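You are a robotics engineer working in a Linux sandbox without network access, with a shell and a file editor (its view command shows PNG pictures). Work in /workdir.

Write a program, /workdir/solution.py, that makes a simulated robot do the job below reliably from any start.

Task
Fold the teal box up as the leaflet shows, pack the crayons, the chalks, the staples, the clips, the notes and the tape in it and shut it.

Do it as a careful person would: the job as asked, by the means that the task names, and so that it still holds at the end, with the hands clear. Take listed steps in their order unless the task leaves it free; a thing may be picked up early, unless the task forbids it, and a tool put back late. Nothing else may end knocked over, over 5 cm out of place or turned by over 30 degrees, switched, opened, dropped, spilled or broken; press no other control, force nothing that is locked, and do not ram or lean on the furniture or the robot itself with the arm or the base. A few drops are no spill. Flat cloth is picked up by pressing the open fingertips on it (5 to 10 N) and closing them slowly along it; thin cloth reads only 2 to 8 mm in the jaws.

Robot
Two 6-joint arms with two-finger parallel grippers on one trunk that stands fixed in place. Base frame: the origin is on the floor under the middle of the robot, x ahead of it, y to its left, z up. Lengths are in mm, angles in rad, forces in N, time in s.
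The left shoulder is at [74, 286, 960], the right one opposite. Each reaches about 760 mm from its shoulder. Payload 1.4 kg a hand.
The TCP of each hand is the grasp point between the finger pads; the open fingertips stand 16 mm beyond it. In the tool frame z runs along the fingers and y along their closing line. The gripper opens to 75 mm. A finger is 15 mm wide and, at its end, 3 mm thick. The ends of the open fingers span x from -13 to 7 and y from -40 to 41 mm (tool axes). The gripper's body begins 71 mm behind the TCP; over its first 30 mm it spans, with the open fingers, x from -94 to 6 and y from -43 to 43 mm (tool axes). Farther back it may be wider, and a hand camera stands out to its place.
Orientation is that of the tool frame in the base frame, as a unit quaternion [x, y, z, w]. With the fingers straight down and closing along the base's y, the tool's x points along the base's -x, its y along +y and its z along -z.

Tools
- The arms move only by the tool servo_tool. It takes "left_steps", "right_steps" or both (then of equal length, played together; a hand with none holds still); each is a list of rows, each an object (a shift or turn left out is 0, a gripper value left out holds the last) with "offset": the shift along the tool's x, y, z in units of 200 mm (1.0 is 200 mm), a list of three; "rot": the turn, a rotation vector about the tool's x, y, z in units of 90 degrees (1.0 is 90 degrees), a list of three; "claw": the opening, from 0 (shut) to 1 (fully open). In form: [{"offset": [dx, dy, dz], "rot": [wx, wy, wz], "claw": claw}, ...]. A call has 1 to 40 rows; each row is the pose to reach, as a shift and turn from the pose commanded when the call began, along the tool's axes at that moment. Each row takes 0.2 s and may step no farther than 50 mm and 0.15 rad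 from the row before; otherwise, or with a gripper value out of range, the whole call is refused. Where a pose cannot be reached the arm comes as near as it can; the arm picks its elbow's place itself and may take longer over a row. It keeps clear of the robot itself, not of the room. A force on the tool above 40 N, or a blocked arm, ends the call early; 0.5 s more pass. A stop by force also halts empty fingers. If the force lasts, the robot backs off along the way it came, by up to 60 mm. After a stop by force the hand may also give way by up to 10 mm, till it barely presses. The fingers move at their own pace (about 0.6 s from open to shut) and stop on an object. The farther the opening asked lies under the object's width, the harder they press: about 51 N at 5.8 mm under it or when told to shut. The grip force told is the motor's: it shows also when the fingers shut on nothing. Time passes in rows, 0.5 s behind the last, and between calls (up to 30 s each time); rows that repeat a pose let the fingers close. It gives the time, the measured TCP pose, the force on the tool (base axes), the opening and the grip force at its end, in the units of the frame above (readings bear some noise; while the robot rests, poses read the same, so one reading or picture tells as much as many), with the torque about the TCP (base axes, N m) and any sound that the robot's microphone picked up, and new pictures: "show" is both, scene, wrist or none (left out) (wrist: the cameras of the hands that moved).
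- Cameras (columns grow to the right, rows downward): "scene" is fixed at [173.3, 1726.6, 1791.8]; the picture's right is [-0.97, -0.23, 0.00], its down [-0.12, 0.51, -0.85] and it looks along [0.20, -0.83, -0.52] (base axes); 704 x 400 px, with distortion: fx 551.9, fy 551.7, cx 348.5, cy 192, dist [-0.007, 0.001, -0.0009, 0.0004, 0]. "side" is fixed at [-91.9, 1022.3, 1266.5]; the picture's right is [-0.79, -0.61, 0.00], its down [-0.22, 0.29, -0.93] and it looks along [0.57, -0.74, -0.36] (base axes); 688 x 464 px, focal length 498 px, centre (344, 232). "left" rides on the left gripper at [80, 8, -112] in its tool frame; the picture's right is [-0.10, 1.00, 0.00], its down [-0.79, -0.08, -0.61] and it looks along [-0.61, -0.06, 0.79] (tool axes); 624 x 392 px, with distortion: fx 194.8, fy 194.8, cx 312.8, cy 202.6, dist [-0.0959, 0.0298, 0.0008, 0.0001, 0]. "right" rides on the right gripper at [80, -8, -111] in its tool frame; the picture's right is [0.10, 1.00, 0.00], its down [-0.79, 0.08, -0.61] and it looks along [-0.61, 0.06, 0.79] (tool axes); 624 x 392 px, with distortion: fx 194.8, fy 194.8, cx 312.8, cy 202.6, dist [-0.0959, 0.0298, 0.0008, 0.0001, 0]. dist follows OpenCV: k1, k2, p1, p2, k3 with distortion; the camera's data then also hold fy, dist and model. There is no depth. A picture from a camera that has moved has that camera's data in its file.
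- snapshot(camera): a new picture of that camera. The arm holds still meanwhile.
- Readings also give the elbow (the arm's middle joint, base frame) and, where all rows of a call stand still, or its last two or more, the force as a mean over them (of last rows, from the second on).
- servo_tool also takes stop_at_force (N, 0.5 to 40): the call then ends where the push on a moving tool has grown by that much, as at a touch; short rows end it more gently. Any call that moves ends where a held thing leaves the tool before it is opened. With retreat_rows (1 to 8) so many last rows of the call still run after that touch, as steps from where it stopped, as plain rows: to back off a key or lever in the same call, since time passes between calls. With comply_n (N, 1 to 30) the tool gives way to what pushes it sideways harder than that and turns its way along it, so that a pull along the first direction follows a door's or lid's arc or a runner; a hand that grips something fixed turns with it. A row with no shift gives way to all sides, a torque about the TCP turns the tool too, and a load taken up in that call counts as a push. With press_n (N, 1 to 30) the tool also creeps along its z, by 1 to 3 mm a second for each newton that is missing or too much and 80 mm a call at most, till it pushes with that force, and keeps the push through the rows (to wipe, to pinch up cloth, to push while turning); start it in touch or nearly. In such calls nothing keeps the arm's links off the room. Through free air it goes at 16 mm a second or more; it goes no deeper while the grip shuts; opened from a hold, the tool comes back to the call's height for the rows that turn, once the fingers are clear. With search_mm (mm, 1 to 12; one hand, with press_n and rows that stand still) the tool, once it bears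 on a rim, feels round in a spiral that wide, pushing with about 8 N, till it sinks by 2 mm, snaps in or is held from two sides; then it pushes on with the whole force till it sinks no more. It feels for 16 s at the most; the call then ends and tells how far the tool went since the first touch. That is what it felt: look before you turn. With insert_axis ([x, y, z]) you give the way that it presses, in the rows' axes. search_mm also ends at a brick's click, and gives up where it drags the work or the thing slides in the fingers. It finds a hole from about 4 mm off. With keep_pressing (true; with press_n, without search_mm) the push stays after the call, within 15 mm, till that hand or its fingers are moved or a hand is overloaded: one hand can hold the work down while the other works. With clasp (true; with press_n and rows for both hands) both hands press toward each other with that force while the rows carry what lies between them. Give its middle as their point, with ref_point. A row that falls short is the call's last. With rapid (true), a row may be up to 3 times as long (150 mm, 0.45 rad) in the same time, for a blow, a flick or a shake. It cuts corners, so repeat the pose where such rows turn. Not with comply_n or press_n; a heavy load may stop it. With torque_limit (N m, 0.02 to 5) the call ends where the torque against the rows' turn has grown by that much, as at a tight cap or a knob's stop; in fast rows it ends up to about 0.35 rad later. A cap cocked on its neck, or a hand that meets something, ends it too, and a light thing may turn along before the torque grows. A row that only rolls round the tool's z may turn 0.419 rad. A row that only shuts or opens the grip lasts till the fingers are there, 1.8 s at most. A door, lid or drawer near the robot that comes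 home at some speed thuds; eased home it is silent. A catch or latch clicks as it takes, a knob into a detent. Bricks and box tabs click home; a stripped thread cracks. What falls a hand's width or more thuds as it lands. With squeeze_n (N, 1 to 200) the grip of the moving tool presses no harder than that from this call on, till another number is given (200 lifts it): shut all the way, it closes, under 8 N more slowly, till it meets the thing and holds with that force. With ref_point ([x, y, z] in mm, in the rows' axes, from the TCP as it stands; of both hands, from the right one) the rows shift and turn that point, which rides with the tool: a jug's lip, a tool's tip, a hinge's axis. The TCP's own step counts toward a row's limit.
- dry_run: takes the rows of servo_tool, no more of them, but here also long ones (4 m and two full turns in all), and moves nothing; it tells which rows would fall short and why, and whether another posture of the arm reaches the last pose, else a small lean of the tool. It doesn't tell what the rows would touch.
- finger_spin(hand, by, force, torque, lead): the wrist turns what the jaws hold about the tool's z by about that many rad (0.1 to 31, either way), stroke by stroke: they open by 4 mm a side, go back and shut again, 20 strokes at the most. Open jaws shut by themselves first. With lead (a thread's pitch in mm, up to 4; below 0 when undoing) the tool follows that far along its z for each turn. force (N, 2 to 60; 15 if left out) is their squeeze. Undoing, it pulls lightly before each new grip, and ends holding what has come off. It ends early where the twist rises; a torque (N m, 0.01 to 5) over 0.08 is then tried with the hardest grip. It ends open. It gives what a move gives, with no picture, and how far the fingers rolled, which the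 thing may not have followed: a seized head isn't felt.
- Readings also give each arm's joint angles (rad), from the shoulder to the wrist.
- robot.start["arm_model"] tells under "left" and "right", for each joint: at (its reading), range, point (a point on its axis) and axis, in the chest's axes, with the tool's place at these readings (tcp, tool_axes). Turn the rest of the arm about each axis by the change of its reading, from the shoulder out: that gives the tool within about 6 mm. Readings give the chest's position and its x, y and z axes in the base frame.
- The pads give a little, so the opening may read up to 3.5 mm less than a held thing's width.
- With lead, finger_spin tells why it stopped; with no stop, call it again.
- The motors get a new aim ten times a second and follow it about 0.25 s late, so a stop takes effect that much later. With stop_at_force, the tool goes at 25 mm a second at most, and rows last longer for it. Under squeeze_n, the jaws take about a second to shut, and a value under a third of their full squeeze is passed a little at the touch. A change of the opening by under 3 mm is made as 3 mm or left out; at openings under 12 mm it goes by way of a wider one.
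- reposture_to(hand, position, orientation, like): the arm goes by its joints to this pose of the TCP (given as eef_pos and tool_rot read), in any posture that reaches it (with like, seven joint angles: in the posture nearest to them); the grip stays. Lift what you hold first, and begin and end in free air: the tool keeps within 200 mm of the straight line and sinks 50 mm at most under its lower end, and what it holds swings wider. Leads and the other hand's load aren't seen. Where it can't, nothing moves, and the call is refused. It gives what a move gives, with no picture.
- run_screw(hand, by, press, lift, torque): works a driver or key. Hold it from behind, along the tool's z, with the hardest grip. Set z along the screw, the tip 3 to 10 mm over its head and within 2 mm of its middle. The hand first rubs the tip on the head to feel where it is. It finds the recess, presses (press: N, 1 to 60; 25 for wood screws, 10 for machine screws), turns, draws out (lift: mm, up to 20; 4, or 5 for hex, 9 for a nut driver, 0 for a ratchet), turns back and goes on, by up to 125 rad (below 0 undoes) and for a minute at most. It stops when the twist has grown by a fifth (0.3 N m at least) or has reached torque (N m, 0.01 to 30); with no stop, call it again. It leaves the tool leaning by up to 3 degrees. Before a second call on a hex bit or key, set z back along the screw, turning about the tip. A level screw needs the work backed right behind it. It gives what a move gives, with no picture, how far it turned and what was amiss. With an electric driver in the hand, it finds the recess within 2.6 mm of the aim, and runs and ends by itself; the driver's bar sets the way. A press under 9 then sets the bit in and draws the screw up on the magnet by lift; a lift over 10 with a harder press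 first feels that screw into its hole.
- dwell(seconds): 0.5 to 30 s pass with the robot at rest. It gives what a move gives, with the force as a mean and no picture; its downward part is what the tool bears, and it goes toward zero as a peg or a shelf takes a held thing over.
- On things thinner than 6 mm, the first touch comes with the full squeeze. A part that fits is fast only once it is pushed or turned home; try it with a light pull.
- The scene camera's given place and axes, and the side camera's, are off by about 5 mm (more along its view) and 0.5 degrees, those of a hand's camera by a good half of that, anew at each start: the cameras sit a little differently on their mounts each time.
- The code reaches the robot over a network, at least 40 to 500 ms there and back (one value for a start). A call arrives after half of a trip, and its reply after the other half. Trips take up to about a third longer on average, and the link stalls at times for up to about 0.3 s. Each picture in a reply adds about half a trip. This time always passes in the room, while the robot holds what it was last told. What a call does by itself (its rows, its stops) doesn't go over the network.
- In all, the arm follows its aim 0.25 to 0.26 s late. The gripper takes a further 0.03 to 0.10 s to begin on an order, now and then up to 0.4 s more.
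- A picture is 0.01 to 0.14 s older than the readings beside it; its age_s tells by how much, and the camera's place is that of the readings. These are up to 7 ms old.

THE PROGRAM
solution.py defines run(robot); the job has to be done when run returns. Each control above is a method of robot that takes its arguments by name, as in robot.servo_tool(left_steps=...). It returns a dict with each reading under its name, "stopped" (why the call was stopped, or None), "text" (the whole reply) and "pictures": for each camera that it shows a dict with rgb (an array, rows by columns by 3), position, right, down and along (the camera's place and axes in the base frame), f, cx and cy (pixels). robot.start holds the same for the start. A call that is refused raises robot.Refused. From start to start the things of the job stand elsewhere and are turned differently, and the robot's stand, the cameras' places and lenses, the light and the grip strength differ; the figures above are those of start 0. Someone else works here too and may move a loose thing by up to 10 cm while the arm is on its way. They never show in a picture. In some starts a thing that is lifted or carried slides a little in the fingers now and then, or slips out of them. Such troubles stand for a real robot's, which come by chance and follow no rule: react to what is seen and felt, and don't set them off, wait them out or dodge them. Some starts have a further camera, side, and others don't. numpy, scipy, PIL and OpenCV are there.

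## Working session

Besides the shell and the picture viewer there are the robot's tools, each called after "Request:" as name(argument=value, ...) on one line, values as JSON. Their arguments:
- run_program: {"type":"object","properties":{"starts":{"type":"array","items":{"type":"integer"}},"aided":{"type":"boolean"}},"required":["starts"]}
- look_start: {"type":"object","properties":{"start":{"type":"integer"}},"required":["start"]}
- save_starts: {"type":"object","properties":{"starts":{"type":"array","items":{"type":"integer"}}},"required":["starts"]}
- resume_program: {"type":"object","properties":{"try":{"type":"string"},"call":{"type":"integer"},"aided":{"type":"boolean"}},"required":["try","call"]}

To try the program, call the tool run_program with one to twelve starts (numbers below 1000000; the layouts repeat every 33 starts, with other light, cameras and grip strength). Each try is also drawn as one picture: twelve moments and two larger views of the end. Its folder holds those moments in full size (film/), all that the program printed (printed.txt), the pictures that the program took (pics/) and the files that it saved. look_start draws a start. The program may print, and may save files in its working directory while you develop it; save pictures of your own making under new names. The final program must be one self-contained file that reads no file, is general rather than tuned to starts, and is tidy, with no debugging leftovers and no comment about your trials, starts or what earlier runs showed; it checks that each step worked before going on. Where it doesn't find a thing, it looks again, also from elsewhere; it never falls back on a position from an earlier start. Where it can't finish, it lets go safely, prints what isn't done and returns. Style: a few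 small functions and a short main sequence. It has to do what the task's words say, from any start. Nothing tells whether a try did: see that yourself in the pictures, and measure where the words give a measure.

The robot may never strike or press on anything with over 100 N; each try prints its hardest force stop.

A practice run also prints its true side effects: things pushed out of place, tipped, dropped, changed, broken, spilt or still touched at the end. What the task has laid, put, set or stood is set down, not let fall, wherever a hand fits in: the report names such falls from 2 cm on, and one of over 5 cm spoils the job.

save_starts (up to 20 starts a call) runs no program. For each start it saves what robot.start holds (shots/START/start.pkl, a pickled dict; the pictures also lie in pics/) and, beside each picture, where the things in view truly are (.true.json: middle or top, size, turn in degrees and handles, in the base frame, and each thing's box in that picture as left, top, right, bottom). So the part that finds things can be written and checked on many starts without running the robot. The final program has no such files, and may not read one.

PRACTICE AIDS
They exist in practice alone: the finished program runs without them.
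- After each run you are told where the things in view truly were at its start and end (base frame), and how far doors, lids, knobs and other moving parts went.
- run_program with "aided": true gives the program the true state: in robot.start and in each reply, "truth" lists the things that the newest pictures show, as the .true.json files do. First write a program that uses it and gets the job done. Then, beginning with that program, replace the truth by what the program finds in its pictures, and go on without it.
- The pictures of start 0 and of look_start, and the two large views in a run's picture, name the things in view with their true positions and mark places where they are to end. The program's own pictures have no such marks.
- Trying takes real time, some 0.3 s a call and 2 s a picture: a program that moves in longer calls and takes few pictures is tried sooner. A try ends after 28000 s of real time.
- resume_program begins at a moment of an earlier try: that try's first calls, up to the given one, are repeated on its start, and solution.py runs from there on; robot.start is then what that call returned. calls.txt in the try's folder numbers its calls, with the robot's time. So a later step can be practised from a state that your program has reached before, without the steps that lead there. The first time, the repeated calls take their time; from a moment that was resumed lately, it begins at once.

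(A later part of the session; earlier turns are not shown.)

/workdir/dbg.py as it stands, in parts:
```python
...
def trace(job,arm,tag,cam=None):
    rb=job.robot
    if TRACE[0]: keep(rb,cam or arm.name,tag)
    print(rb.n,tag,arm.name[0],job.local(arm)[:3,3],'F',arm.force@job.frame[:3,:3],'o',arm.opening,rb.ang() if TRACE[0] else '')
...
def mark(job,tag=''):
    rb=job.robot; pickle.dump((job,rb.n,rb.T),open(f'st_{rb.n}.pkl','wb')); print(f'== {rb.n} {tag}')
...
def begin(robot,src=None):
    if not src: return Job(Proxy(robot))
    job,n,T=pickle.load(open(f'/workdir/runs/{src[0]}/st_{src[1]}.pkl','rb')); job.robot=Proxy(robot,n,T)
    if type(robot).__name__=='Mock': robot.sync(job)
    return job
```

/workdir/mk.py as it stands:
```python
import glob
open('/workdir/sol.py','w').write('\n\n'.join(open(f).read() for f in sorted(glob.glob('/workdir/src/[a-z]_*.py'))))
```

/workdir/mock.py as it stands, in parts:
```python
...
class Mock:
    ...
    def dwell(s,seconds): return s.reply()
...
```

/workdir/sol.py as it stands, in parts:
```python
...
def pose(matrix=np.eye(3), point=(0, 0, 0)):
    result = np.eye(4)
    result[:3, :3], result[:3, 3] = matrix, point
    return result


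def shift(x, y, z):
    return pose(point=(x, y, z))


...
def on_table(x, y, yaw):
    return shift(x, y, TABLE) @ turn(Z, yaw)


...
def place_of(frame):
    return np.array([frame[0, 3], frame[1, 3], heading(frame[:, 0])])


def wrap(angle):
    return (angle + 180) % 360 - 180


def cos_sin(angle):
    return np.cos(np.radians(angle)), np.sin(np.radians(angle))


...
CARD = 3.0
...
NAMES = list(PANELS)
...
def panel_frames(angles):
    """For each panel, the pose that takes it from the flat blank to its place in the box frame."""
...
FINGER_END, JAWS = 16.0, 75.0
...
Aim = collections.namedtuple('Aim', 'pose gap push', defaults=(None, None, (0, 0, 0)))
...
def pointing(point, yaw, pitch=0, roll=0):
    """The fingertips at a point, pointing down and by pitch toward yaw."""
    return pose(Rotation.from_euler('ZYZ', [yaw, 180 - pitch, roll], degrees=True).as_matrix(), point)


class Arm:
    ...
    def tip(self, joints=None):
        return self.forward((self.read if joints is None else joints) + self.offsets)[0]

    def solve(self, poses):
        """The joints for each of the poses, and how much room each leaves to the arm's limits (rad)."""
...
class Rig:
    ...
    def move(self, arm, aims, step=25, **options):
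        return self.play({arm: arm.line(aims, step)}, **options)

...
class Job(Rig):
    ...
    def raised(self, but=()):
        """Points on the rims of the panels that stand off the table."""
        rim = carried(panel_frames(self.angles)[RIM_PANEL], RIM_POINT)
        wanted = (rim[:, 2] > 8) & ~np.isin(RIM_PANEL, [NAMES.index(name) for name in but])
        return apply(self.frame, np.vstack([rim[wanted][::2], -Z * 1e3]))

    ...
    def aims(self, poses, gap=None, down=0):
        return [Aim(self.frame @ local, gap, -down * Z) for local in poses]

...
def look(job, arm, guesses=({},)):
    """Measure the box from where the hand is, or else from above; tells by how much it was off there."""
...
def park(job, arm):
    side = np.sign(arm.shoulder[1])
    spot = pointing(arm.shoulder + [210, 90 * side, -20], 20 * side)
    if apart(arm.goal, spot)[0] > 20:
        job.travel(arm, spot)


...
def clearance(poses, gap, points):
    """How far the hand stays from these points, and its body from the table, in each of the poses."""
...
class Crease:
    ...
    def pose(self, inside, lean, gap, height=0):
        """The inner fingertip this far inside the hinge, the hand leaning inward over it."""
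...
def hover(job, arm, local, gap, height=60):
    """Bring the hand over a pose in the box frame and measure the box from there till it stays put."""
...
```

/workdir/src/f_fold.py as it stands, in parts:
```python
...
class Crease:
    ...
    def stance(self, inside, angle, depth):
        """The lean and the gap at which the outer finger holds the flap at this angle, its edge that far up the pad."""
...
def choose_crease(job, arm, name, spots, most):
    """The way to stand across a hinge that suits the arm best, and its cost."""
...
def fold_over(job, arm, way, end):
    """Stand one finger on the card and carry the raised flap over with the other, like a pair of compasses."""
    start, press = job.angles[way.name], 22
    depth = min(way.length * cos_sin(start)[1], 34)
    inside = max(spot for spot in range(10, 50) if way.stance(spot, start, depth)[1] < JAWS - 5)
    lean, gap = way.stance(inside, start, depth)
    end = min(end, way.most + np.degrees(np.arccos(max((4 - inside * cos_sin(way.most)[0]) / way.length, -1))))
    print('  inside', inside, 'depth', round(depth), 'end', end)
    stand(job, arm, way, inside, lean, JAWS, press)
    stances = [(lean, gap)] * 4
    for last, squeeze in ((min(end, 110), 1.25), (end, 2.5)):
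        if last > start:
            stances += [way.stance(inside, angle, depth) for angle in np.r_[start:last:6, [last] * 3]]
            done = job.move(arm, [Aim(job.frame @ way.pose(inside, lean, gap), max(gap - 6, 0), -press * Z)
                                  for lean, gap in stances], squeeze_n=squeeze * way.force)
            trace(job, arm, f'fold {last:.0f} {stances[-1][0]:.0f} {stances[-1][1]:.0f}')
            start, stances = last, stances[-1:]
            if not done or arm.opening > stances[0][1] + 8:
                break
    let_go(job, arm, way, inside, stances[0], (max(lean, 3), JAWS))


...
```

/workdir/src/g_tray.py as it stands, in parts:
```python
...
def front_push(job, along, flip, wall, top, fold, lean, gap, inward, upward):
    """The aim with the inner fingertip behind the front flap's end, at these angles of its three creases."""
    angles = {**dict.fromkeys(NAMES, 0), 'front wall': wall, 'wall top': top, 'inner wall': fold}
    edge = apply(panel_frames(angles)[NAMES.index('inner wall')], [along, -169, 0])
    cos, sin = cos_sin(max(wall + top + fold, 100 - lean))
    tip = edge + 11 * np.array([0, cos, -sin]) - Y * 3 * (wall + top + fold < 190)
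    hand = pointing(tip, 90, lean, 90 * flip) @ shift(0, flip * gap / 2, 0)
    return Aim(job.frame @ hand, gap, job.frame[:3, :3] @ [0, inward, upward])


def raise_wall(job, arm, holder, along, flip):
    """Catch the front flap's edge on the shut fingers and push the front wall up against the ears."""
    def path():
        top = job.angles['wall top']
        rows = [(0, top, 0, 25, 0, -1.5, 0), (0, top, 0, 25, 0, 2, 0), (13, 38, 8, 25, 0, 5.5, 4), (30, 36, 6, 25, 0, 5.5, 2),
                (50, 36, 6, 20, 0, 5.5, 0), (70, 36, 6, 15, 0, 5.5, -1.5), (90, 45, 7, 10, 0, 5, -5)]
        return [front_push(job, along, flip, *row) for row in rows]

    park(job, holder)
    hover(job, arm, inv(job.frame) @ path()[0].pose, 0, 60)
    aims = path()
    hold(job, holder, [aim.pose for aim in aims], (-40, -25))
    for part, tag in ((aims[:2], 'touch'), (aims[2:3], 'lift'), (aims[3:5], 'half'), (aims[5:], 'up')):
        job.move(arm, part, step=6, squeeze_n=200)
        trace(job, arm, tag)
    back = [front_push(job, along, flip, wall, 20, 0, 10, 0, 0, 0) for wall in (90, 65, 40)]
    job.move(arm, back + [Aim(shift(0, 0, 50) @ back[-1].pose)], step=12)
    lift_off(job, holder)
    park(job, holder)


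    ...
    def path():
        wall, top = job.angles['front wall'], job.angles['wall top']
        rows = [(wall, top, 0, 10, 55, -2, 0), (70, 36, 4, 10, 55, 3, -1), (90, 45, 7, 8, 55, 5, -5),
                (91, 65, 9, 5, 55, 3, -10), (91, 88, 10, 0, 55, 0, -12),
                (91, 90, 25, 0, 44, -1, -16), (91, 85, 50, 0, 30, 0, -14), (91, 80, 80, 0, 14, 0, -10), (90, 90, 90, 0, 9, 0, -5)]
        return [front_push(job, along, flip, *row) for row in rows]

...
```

```bash
cd /workdir; python3 - <<'E'
s=open('src/g_tray.py').read()
s=s.replace("""[(0, top, 0, 25, 0, -1.5, 0), (0, top, 0, 25, 0, 2, 0), (13, 38, 8, 25, 0, 5.5, 4), (30, 36, 6, 25, 0, 5.5, 2),
                (50, 36, 6, 20, 0, 5.5, 0), (70, 36, 6, 15, 0, 5.5, -1.5), (90, 45, 7, 10, 0, 5, -5)]""",
"""[(0, top, 0, 14, 0, -3, 0), (0, top, 0, 14, 0, 7, 0), (13, 8, 6, 14, 0, 8, 5.5), (30, 6, 5, 14, 0, 6, 3),
                (50, 6, 5, 14, 0, 5, 1), (70, 6, 5, 12, 0, 5, 0), (90, 13, 10, 10, 0, 9, -7), (91, 55, 10, 10, 0, 5, -10)]""")
s=s.replace("(aims[5:], 'up'))","(aims[5:7], 'up'), (aims[7:], 'top'))")
s=s.replace("hover(job, arm, inv(job.frame) @ path()[0].pose, 0, 60)","hover(job, arm, inv(job.frame) @ path()[0].pose, 0, 70)")
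open('src/g_tray.py','w').write(s)
E
python3 mk.py; cat > solution.py <<'E'
import sys; sys.path.insert(0,'/workdir')
from dbg import *
def run(robot):
    job=begin(robot,('029_start15',122)); arm=job.left
    raise_wall(job,arm,job.right,-10,-1)
    look(job,arm,[{'front wall':a,'wall top':b} for a,b in ((0,0),(45,0),(45,25))]); mark(job)
E
python3 mock.py 15 | tail -12
```

```text
126 seel ok 0.98/0.01 d[-0.37  0.19  0.45] rs:73 rfe:69 ls:78 lfe:69 |  box 409,184,741 -99 t0
  hold [ -0.06 -25.     3.08] [-0.03  0.53 -0.85] 11.0 25.0 0.25
131 touch l [  -3.7  -103.67   10.47] F [0. 0. 0.] o 0.0  box 409,184,741 -99 t0
133 lift l [ -0.92 -62.6   76.04] F [0. 0. 0.] o 0.0  box 409,184,741 -99 t0
135 half l [ -4.98 -69.52  99.16] F [0. 0. 0.] o 0.0  box 409,184,741 -99 t0
137 up l [ -8.82   2.3  102.36] F [0. 0. 0.] o 0.0  box 409,184,741 -99 t0
139 top l [-10.1  -10.03  60.82] F [0. 0. 0.] o 0.0  box 409,184,741 -99 t0
144 seel ok 0.98/0.00 d[-0.15  0.66  0.85] rs:73 rfe:68 ls:77 lfe:69 |  box 409,184,741 -99 t0
== 144 
rows 181
```

Request:
resume_program(try="029_start15", call=122, aided=true)

```text
start 15: the program ran to its end; ended at 305 s after 22 calls; force stops 0; side effects: none; picture: runs/042_start15/film.png
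truly, at the start (base frame, mm): teal box middle [409.0, 184.0, 741.0], turned -99.0 degrees; crayons middle [448.0, -168.0, 761.0], turned 40.0 degrees; teal box inside top [410.0, 183.0, 743.0], turned -99.0 degrees; chalks middle [532.0, -97.0, 761.0], turned 40.0 degrees; staples middle [504.0, -235.0, 760.0], turned 40.0 degrees; clips middle [589.0, -165.0, 761.0], turned 40.0 degrees; notes middle [561.0, -303.0, 761.0], turned 40.0 degrees; tape middle [645.0, -232.0, 761.0], turned 40.0 degrees; teal box right front ear middle [290.0, 73.0, 741.0], turned to -0.0 degrees (shut 90.0, open 0.0); teal box right side middle [387.0, 56.0, 741.0], turned to 0.0 degrees (shut 90.0, open 0.0); teal box front wall middle [313.0, 200.0, 741.0], turned to -0.0 degrees (shut 90.0, open 0.0); teal box wall top middle [288.0, 204.0, 741.0], turned to -0.0 degrees (shut 90.0, open 0.0); teal box inner wall middle [263.0, 208.0, 741.0], turned to -0.0 degrees (shut 90.0, open 0.0); teal box right back ear middle [482.0, 41.0, 741.0], turned to 0.0 degrees (shut 90.0, open 0.0); teal box back wall middle [504.0, 168.0, 741.0], turned to -0.0 degrees (shut 90.0, open 0.0); teal box left front ear middle [332.0, 327.0, 741.0], turned to -0.0 degrees (shut 90.0, open 0.0)
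truly, at the end (base frame, mm): teal box middle [408.0, 172.0, 741.0], turned -98.0 degrees; crayons middle [448.0, -168.0, 761.0], turned 40.0 degrees; teal box inside top [410.0, 172.0, 743.0], turned -98.0 degrees; chalks middle [532.0, -97.0, 761.0], turned 40.0 degrees; staples middle [504.0, -235.0, 760.0], turned 40.0 degrees; clips middle [589.0, -165.0, 761.0], turned 40.0 degrees; notes middle [561.0, -303.0, 761.0], turned 40.0 degrees; tape middle [645.0, -232.0, 761.0], turned 40.0 degrees; teal box left front ear middle [339.0, 268.0, 769.0], turned to 67.8 degrees (shut 90.0, open 0.0); teal box inner wall middle [261.0, 193.0, 742.0], turned to -0.0 degrees (shut 90.0, open 0.0); teal box wall top middle [287.0, 189.0, 742.0], turned to -0.0 degrees (shut 90.0, open 0.0); teal box front wall middle [312.0, 186.0, 742.0], turned to 0.0 degrees (shut 90.0, open 0.0); teal box right front ear middle [315.0, 96.0, 771.0], turned to 68.4 degrees (shut 90.0, open 0.0); teal box left side middle [423.0, 283.0, 764.0], turned to 77.8 degrees (shut 90.0, open 0.0); teal box right side middle [392.0, 60.0, 763.0], turned to 71.2 degrees (shut 90.0, open 0.0); teal box back wall middle [504.0, 159.0, 741.0], turned to 0.0 degrees (shut 90.0, open 0.0)
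truly, parts that move: teal box right front ear turns from 90 (shut) to 0 (open) degrees: -0 at the start, -0 to 68.6 on the way, 68.4 at the end; teal box right side turns from 90 (shut) to 0 (open) degrees: 0 at the start, 0 to 71.2 on the way, 71.2 at the end; teal box front wall turns from 90 (shut) to 0 (open) degrees: -0 at the start, -0 to -0 on the way, 0 at the end; teal box wall top turns from 90 (shut) to 0 (open) degrees: -0 at the start, -0 to -0 on the way, -0 at the end; teal box inner wall turns from 90 (shut) to 0 (open) degrees: -0 at the start, -0 to -0 on the way, -0 at the end; teal box right back ear turns from 90 (shut) to 0 (open) degrees: 0 at the start, 0 to 0.3 on the way, 0.3 at the end; teal box back wall turns from 90 (shut) to 0 (open) degrees: -0 at the start, -0 to 0.1 on the way, 0 at the end; teal box left front ear turns from 90 (shut) to 0 (open) degrees: -0 at the start, -0 to 67.9 on the way, 67.8 at the end
126 seel ok 0.92/0.02 d[ 0.5 -0.1 -1.8] rs:72 rfe:67 ls:79 lfe:67 | lfe:68 rfe:69 ls:78 rs:71 box 414,183,741 -99 t0
  hold [ -0.1 -25.    3.1] [-0.   0.5 -0.8] 11.0 26.0 0.25
  ! 130 ["left hand out of reach, approached as far as the arm can: row 9 (row 9: the arm would meet the robot's body; short by 9.0 mm and 0.017 rad)"]
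131 touch l [  -9.6 -193.2    8.9] F [ 0.3 -0.3  1.2] o 0.0 rfe:68 rs:71 lfe:68 ls:78 box 414,184,741 -99 t0
133 lift l [-10.  -81.   65.3] F [-0.3  1.4 -2.2] o 0.0 lfe:68 rfe:68 rs:71 ls:78 box 414,184,741 -99 t0
135 half l [-11.1 -86.   89.5] F [ 0.3 -2.3 -0.2] o 0.0 rfe:68 lfe:68 rs:71 ls:78 box 414,184,741 -99 t0
137 up l [-17.8 -13.2  93.6] F [ 0.5 -2.9 -0.1] o 0.0 rfe:68 rs:71 lfe:68 ls:78 box 414,184,741 -99 t0
139 top l [-19.6 -28.   54.8] F [ 1.2 -1.9 -0.2] o 0.0 lfe:68 rfe:68 rs:71 ls:78 box 414,184,741 -99 t0
144 seel ok 0.93/0.01 d[ -6.  -15.   -0.1] wt:-3 rs:72 rfe:68 ls:79 lfe:67 | lfe:68 rfe:68 ls:78 rs:71 box 408,172,741 -98 t0
== 144
```

```bash
cd /workdir
cat > src/f_carry.py <<'E'
# ---------------------------------------------------------------- moving the box

def pinch(point, direction, flip):
    """The jaws across the flat card, their tips at this point of it and pointing this way along it."""
    along = np.r_[cos_sin(direction), 0]
    return pose(np.array([np.cross(flip * Z, along), flip * Z, along]).T, [*point, CARD / 2])


def panel(job, name, **angles):
    """A panel's pose in the box frame, with some angles changed."""
    return panel_frames({**job.angles, **angles})[NAMES.index(name)]


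def carry(job, arm, place):
    """Take the box by a standing side and slide it to a place."""
    def route():
        start = place_of(job.frame)
        change = np.r_[place[:2] - start[:2], wrap(place[2] - start[2])]
        return np.array([on_table(*start + change * part) for part in np.linspace(0, 1, 7)])

    grips = np.array([panel(job, name) @ pinch((sign * 124, y), 90 + sign * 90 + pitch, flip)
                      for name, sign in (('left side', -1), ('right side', 1)) if job.angles[name] > 55
                      for y in (-20, 0, 20) for pitch in range(-30, 31, 10) for flip in (1, -1)])
    room = arm.solve(route()[:, None] @ grips)[1].min(0)
    free = clearance(job.frame @ grips, 30, job.raised(('left side', 'right side')))
    grip = grips[np.argmax(np.minimum(room, 0.4) + np.minimum(free - 10, 0) / 20 - grips[:, 2, 2])]
    hover(job, arm, grip @ shift(0, 0, -35), 34, 30)
    job.move(arm, job.aims([grip @ shift(0, 0, -35), grip]), step=15)
    job.move(arm, job.aims([grip] * 4, 0), squeeze_n=30)
    frames = route()
    job.move(arm, [Aim(shift(0, 0, 3) @ frame @ grip) for frame in frames] + [Aim(frames[-1] @ grip)], step=15)
    job.frame = frames[-1]
    trace(job, arm, 'carried')
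    job.move(arm, job.aims([grip] * 3, 34) + job.aims([grip @ shift(0, 0, -35), shift(0, 0, 30) @ grip @ shift(0, 0, -35)]))
    look(job, arm)
E
python3 mk.py; cat > solution.py <<'E'
import sys; sys.path.insert(0,'/workdir')
from dbg import *
def run(robot):
    job=begin(robot,('029_start15',122)); arm=job.left
    park(job,job.right)
    carry(job,arm,np.array([455,150,-88])); mark(job)
    raise_wall(job,arm,job.right,-10,-1)
    look(job,arm,[{'front wall':a,'wall top':b} for a,b in ((0,0),(45,0),(45,25))]); mark(job)
E
python3 - <<'E'
s=open('src/g_tray.py').read()
s=s.replace("    hand = pointing(tip, 90","    tip[2] = max(tip[2], 0)\n    hand = pointing(tip, 90")
s=s.replace("[(0, top, 0, 14, 0, -3, 0), (0, top, 0, 14, 0, 7, 0),","[(0, top, 0, 14, 0, -1.2, 1), (0, top, 0, 14, 0, -1.2, -1), (0, top, 0, 14, 0, 7, -1),")
s=s.replace("((aims[:2], 'touch'), (aims[2:3], 'lift'), (aims[3:5], 'half'), (aims[5:7], 'up'), (aims[7:], 'top'))","((aims[:3], 'touch'), (aims[3:4], 'lift'), (aims[4:6], 'half'), (aims[6:8], 'up'), (aims[8:], 'top'))")
open('src/g_tray.py','w').write(s)
E
python3 mk.py; python3 mock.py 15 | tail -12
```

```text
133 seel ok 0.98/0.01 d[-35.39  41.9   -0.59] rs:73 rfe:68 ls:78 lfe:70 |  box 409,184,741 -99 t0
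== 133 
136 seel ok 0.98/0.01 d[-0.89  0.04  0.82] rs:73 rfe:68 ls:78 lfe:69 |  box 409,184,741 -99 t0
  hold [ -0.06 -25.     3.08] [-0.04  0.52 -0.85] 11.0 25.0 0.25
141 touch l [  -5.04 -106.7    21.4 ] F [0. 0. 0.] o 0.0  box 409,184,741 -99 t0
143 lift l [ -1.39 -62.83  75.98] F [0. 0. 0.] o 0.0  box 409,184,741 -99 t0
145 half l [ -4.9  -69.87  98.67] F [0. 0. 0.] o 0.0  box 409,184,741 -99 t0
147 up l [ -8.85   2.07 102.25] F [0. 0. 0.] o 0.0  box 409,184,741 -99 t0
149 top l [-10.19 -10.03  60.81] F [0. 0. 0.] o 0.0  box 409,184,741 -99 t0
154 seel ok 0.99/0.01 d[ 0.32 -0.11 -0.29] rs:73 rfe:68 ls:77 lfe:69 |  box 409,184,741 -99 t0
== 154 
rows 210
```

Request:
resume_program(try="029_start15", call=122, aided=true)

```text
start 15: the program ran to its end; ended at 323 s after 32 calls; force stops 0; side effects: none; picture: runs/043_start15/film.png
truly, at the start (base frame, mm): teal box middle [409.0, 184.0, 741.0], turned -99.0 degrees; crayons middle [448.0, -168.0, 761.0], turned 40.0 degrees; teal box inside top [410.0, 183.0, 743.0], turned -99.0 degrees; chalks middle [532.0, -97.0, 761.0], turned 40.0 degrees; staples middle [504.0, -235.0, 760.0], turned 40.0 degrees; clips middle [589.0, -165.0, 761.0], turned 40.0 degrees; notes middle [561.0, -303.0, 761.0], turned 40.0 degrees; tape middle [645.0, -232.0, 761.0], turned 40.0 degrees; teal box right front ear middle [290.0, 73.0, 741.0], turned to -0.0 degrees (shut 90.0, open 0.0); teal box right side middle [387.0, 56.0, 741.0], turned to 0.0 degrees (shut 90.0, open 0.0); teal box front wall middle [313.0, 200.0, 741.0], turned to -0.0 degrees (shut 90.0, open 0.0); teal box wall top middle [288.0, 204.0, 741.0], turned to -0.0 degrees (shut 90.0, open 0.0); teal box inner wall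 middle [263.0, 208.0, 741.0], turned to -0.0 degrees (shut 90.0, open 0.0); teal box right back ear middle [482.0, 41.0, 741.0], turned to 0.0 degrees (shut 90.0, open 0.0); teal box back wall middle [504.0, 168.0, 741.0], turned to -0.0 degrees (shut 90.0, open 0.0); teal box left front ear middle [332.0, 327.0, 741.0], turned to -0.0 degrees (shut 90.0, open 0.0)
truly, at the end (base frame, mm): teal box middle [468.0, 133.0, 741.0], turned -86.0 degrees; crayons middle [448.0, -168.0, 761.0], turned 40.0 degrees; teal box inside top [469.0, 133.0, 743.0], turned -86.0 degrees; chalks middle [532.0, -97.0, 761.0], turned 40.0 degrees; staples middle [504.0, -235.0, 760.0], turned 40.0 degrees; clips middle [589.0, -165.0, 761.0], turned 40.0 degrees; notes middle [561.0, -303.0, 761.0], turned 40.0 degrees; tape middle [645.0, -232.0, 761.0], turned 40.0 degrees; teal box inner wall middle [350.0, 125.0, 801.0], turned to 1.4 degrees (shut 90.0, open 0.0); teal box wall top middle [364.0, 126.0, 780.0], turned to 1.3 degrees (shut 90.0, open 0.0); teal box front wall middle [380.0, 127.0, 759.0], turned to 52.4 degrees (shut 90.0, open 0.0); teal box left front ear middle [381.0, 219.0, 773.0], turned to 70.2 degrees (shut 90.0, open 0.0); teal box right front ear middle [393.0, 36.0, 773.0], turned to 69.8 degrees (shut 90.0, open 0.0); teal box left side middle [460.0, 249.0, 762.0], turned to 65.7 degrees (shut 90.0, open 0.0); teal box right side middle [475.0, 18.0, 762.0], turned to 65.1 degrees (shut 90.0, open 0.0); teal box back wall middle [564.0, 140.0, 742.0], turned to 0.1 degrees (shut 90.0, open 0.0)
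truly, parts that move: teal box right front ear turns from 90 (shut) to 0 (open) degrees: -0 at the start, -0 to 120 on the way, 69.8 at the end; teal box right side turns from 90 (shut) to 0 (open) degrees: 0 at the start, 0 to 71.2 on the way, 65.1 at the end; teal box front wall turns from 90 (shut) to 0 (open) degrees: -0 at the start, -0 to 99.8 on the way, 52.4 at the end; teal box wall top turns from 90 (shut) to 0 (open) degrees: -0 at the start, -0 to 12.4 on the way, 1.3 at the end; teal box inner wall turns from 90 (shut) to 0 (open) degrees: -0 at the start, -0 to 10.2 on the way, 1.4 at the end; teal box right back ear turns from 90 (shut) to 0 (open) degrees: 0 at the start, 0 to 0.3 on the way, 0.3 at the end; teal box back wall turns from 90 (shut) to 0 (open) degrees: -0 at the start, -0.4 to 0.1 on the way, 0.1 at the end; teal box left front ear turns from 90 (shut) to 0 (open) degrees: -0 at the start, -0 to 121.3 on the way, 70.2 at the end
126 seel ok 0.93/0.02 d[ 2.4 -3.2  0.5] rs:71 rfe:69 ls:77 lfe:68 | ls:78 lfe:68 rfe:69 box 414,183,741 -99 t0
130 carried l [-109.7  -22.1   17. ] F [-0.5 -0.8  0.7] o 2.2 ls:78 lfe:68 rfe:68 box 464,144,742 -89 t0
133 seel ok 0.85/0.03 d[-1.3 -0.8 -0.2] rs:71 rfe:69 ls:73 lfe:67 | ls:78 lfe:68 rfe:68 box 464,144,742 -89 t0
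== 133 
136 seel ok 0.92/0.03 d[-0.3  3.1 -2.4] rs:71 rfe:68 ls:77 lfe:67 | lfe:68 rfe:68 ls:78 rs:71 box 464,144,742 -89 t0
  hold [ -0.1 -25.    3.1] [ 0.   0.5 -0.9] -1.0 21.0 0.28
141 touch l [ -14.3 -169.7   -1.5] F [-1.1 -7.1  1.3] o 0.0 rfe:68 rs:71 lfe:68 ls:78 box 464,144,741 -89 t0
143 lift l [  -5.8 -147.    32.4] F [-1.  -6.5 -2.2] o 0.0 iw:7 wt:8 fw:10 rfe:68 rs:71 lfe:68 ls:78 box 480,142,741 -87 t0
145 half l [  -4.5 -114.    78.8] F [ 1.  -4.7 -0.4] o 0.0 iw:9 wt:11 fw:44 rfe:68 rs:71 lfe:71 ls:74 box 481,142,741 -87 t0
147 up l [ -8.9 -34.4  86.8] F [-0.6 -6.4  0.7] o 0.0 iw:10 fw:97 wt:12 rfe:109 lfe:113 rs:68 ls:69 box 481,142,741 -87 t0
  ! 148 ['left hand out of reach, approached as far as the arm can: row 5 (row 5: the arm would meet the other arm; short by 10.0 mm and 0.035 rad)']
149 top l [-12.8 -49.4  60. ] F [ 0.9 -5.1  4. ] o 0.0 iw:3 wt:6 fw:100 lfe:121 rfe:119 rs:66 ls:67 box 481,142,741 -87 t0
154 seel ok 0.97/0.02 d[  2.6 -14.7   3.5] fw:51 wt:4 rs:70 rfe:67 ls:72 lfe:67 | iw:1 wt:1 fw:52 lfe:70 rfe:70 ls:66 rs:65 box 468,133,741 -86 t0
== 154
```

```bash
cd /workdir
python3 - <<'E'
s=open('src/f_fold.py').read()
s=s.replace("start, press = job.angles[way.name], 22","start, press = job.angles[way.name], 24")
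s=s.replace("depth = min(way.length * cos_sin(start)[1], 34)","depth = min(way.length * cos_sin(start)[1], 30)")
s=s.replace("range(10, 50) if way.stance(spot, start, depth)[1] < JAWS - 5)","range(10, int(way.length) + 7) if way.stance(spot, start, depth)[1] < JAWS - 7)")
s=s.replace("((min(end, 110), 1.25), (end, 2.5))","((min(end, 110), 2), (min(end, 140), 3), (end, 5))")
s=s.replace("if not done or arm.opening > stances[0][1] + 8:","if not done or arm.opening > stances[0][1] + 10:")
open('src/f_fold.py','w').write(s)
E
python3 mk.py; cat > solution.py <<'E'
import sys; sys.path.insert(0,'/workdir')
from dbg import *
def run(robot):
    job=begin(robot,('027_start15',94)); arm=job.left
    park(job,job.right)
    lg=sol.let_go
    for name in ('left side','right side'):
        way,cost=choose_crease(job,arm,name,(-20,0,20),50); print(way.hinge,way.flip,way.pitch,cost)
        if name=='right side':
            def slow(job,*a):
                job.robot.dwell(seconds=30); trace(job,arm,'held'); lg(job,*a)
            sol.let_go=slow
        fold_over(job,arm,way,170)
        look(job,arm,[{name:a} for a in (75,90)]); mark(job)
E
python3 mock.py 15 | tail -14
```

```text
103 fold 140 45 35 l [-14.18 -10.13 -67.37] F [0. 0. 0.] o 29.266526385641143  box 409,184,741 -99 t0
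105 fold 170 24 21 l [-30.85 -20.41 -49.33] F [0. 0. 0.] o 14.997229364081026  box 409,184,741 -99 t0
109 seel ok 0.98/0.00 d[ 0.24 -0.03  0.3 ] rs:76 ls:78 |  box 409,184,741 -99 t0
== 109 
[106.5 -20.    0. ] 1 0 0.0
  inside 49 depth 30 end 170
112 seel ok 0.99/0.00 d[-0.23 -1.37 -1.98] rs:76 ls:76 |  box 409,184,741 -99 t0
116 fold 110 20 46 l [ 50.95 -38.41 -46.06] F [0. 0. 0.] o 39.53190820352101  box 409,184,741 -99 t0
118 fold 140 46 35 l [ 27.44 -31.97 -64.29] F [0. 0. 0.] o 28.564573168347394  box 409,184,741 -99 t0
120 fold 170 25 20 l [ 35.25 -36.47 -52.02] F [0. 0. 0.] o 13.879406822781732  box 409,184,741 -99 t0
122 held l [ 35.25 -36.47 -52.02] F [0. 0. 0.] o 13.879406822781732  box 409,184,741 -99 t0
126 seel ok 0.99/0.00 d[0.   0.61 1.29] rs:77 ls:77 |  box 409,184,741 -99 t0
== 126 
rows 139
```

Request:
resume_program(try="027_start15", call=94, aided=true)

```text
start 15: the program ran to its end; ended at 258 s after 32 calls; force stops 0; side effects: none; picture: runs/044_start15/film.png
truly, at the start (base frame, mm): teal box middle [409.0, 184.0, 741.0], turned -99.0 degrees; crayons middle [448.0, -168.0, 761.0], turned 40.0 degrees; teal box inside top [410.0, 183.0, 743.0], turned -99.0 degrees; chalks middle [532.0, -97.0, 761.0], turned 40.0 degrees; staples middle [504.0, -235.0, 760.0], turned 40.0 degrees; clips middle [589.0, -165.0, 761.0], turned 40.0 degrees; notes middle [561.0, -303.0, 761.0], turned 40.0 degrees; tape middle [645.0, -232.0, 761.0], turned 40.0 degrees; teal box right front ear middle [290.0, 73.0, 741.0], turned to -0.0 degrees (shut 90.0, open 0.0); teal box right side middle [387.0, 56.0, 741.0], turned to 0.0 degrees (shut 90.0, open 0.0); teal box front wall middle [313.0, 200.0, 741.0], turned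 to -0.0 degrees (shut 90.0, open 0.0); teal box wall top middle [288.0, 204.0, 741.0], turned to -0.0 degrees (shut 90.0, open 0.0); teal box inner wall middle [263.0, 208.0, 741.0], turned to -0.0 degrees (shut 90.0, open 0.0); teal box right back ear middle [482.0, 41.0, 741.0], turned to 0.0 degrees (shut 90.0, open 0.0); teal box back wall middle [504.0, 168.0, 741.0], turned to -0.0 degrees (shut 90.0, open 0.0); teal box left front ear middle [332.0, 327.0, 741.0], turned to -0.0 degrees (shut 90.0, open 0.0)
truly, at the end (base frame, mm): teal box middle [415.0, 179.0, 741.0], turned -99.0 degrees; crayons middle [448.0, -168.0, 761.0], turned 40.0 degrees; teal box inside top [417.0, 179.0, 743.0], turned -99.0 degrees; chalks middle [532.0, -97.0, 761.0], turned 40.0 degrees; staples middle [504.0, -235.0, 760.0], turned 40.0 degrees; clips middle [589.0, -165.0, 761.0], turned 40.0 degrees; notes middle [561.0, -303.0, 761.0], turned 40.0 degrees; tape middle [645.0, -232.0, 761.0], turned 40.0 degrees; teal box right side middle [399.0, 76.0, 764.0], turned to 94.7 degrees (shut 90.0, open 0.0); teal box right front ear middle [304.0, 74.0, 765.0], turned to -36.5 degrees (shut 90.0, open 0.0); teal box right back ear middle [487.0, 46.0, 765.0], turned to -36.9 degrees (shut 90.0, open 0.0); teal box front wall middle [320.0, 194.0, 742.0], turned to 0.0 degrees (shut 90.0, open 0.0); teal box wall top middle [294.0, 198.0, 742.0], turned to -0.0 degrees (shut 90.0, open 0.0); teal box back wall middle [511.0, 164.0, 741.0], turned to 0.0 degrees (shut 90.0, open 0.0); teal box inner wall middle [269.0, 202.0, 742.0], turned to -0.0 degrees (shut 90.0, open 0.0); teal box left side middle [433.0, 286.0, 764.0], turned to 84.6 degrees (shut 90.0, open 0.0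)
truly, parts that move: teal box right front ear turns from 90 (shut) to 0 (open) degrees: -0 at the start, -65.9 to 0.1 on the way, -36.5 at the end; teal box right side turns from 90 (shut) to 0 (open) degrees: 0 at the start, 0 to 158.4 on the way, 94.7 at the end; teal box front wall turns from 90 (shut) to 0 (open) degrees: -0 at the start, -0 to 0.1 on the way, 0 at the end; teal box wall top turns from 90 (shut) to 0 (open) degrees: -0 at the start, -0 to -0 on the way, -0 at the end; teal box inner wall turns from 90 (shut) to 0 (open) degrees: -0 at the start, -0 to -0 on the way, -0 at the end; teal box right back ear turns from 90 (shut) to 0 (open) degrees: 0 at the start, -66.4 to 0.3 on the way, -36.9 at the end; teal box back wall turns from 90 (shut) to 0 (open) degrees: -0 at the start, -0 to 0.1 on the way, 0 at the end; teal box left front ear turns from 90 (shut) to 0 (open) degrees: -0 at the start, -22.5 to 0.1 on the way, -5.9 at the end
[-106.5  -20.     0. ] -1 0 0.0
  inside 50 depth 30 end 170
97 seel ok 0.89/0.01 d[-0.8  3.3 -0.3] rs:75 ls:78 | ls:78 rs:76 box 414,183,741 -99 t0
101 fold 110 20 46 l [-72.2 -21.7   8.6] F [-2.5 -0.9 24. ] o 40.9 ls:129 rs:76 box 414,183,741 -99 t0
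103 fold 140 45 35 l [-65.3 -21.2  12.7] F [-1.6 -0.7 24.9] o 27.6 ls:141 lfe:-14 lbe:-14 rs:76 box 414,183,741 -99 t0
105 fold 170 24 21 l [-80.5 -23.1   7.5] F [-0.9  2.7 18.9] o 16.1 ls:146 lfe:-22 lbe:-23 rs:76 box 414,183,741 -99 t0
109 seel ok 0.80/0.02 d[ -1.2 -11.7  -0.9] rs:75 ls:85 | ls:85 lfe:-6 lbe:-6 rs:75 box 414,174,741 -99 t0
== 109 
[106.5 -20.    0. ] 1 0 0.0
  inside 48 depth 30 end 170
112 seel ok 0.96/0.02 d[ 1.8 -1.3  2.6] rs:76 ls:84 | rs:75 ls:85 box 414,174,741 -99 t0
116 fold 110 20 45 l [ 74.3 -22.3   7.6] F [ 3.2  1.1 21.5] o 40.3 rs:128 ls:85 box 414,174,741 -99 t0
118 fold 140 48 34 l [ 67.2 -22.2  10.4] F [ 1.9 -1.9 24.6] o 26.4 rs:141 rfe:-14 rbe:-14 ls:85 box 414,174,741 -99 t0
120 fold 170 27 19 l [ 76.2 -23.3  10.3] F [ 1.2  0.9 20.2] o 13.9 rs:147 rfe:-24 rbe:-25 ls:85 box 414,174,741 -99 t0
122 held l [ 76.2 -23.3  10.3] F [ 1.2  0.9 20.2] o 13.9 rs:158 rfe:-66 rbe:-66 ls:85 box 414,174,741 -99 t0
126 seel ok 0.96/0.05 d[2.4 6.  0.3] rs:90 ls:84 | rs:95 rfe:-36 rbe:-37 ls:85 box 415,179,741 -99 t0
== 126
```

```bash
cd /workdir; ls; wc -l src/*.py
```

```text
__pycache__
cal1.pkl
cal1.py
cal2.py
cases.py
dbg.py
dv.py
ex_ear.py
feas.py
kin.py
kin0.py
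kp.py
lay.py
lay2.py
mk.py
mock.py
mont.py
outl.pkl
outl.py
pics
runs
shots
sol.py
solution.py
src
start0
t1.py
up.py
v
xl.py
   84 src/a_geom.py
   73 src/b_view.py
  161 src/c_box.py
  201 src/d_arm.py
  126 src/e_look.py
   35 src/f_carry.py
  128 src/f_fold.py
  125 src/g_tray.py
    6 src/z_dev.py
  939 total
```

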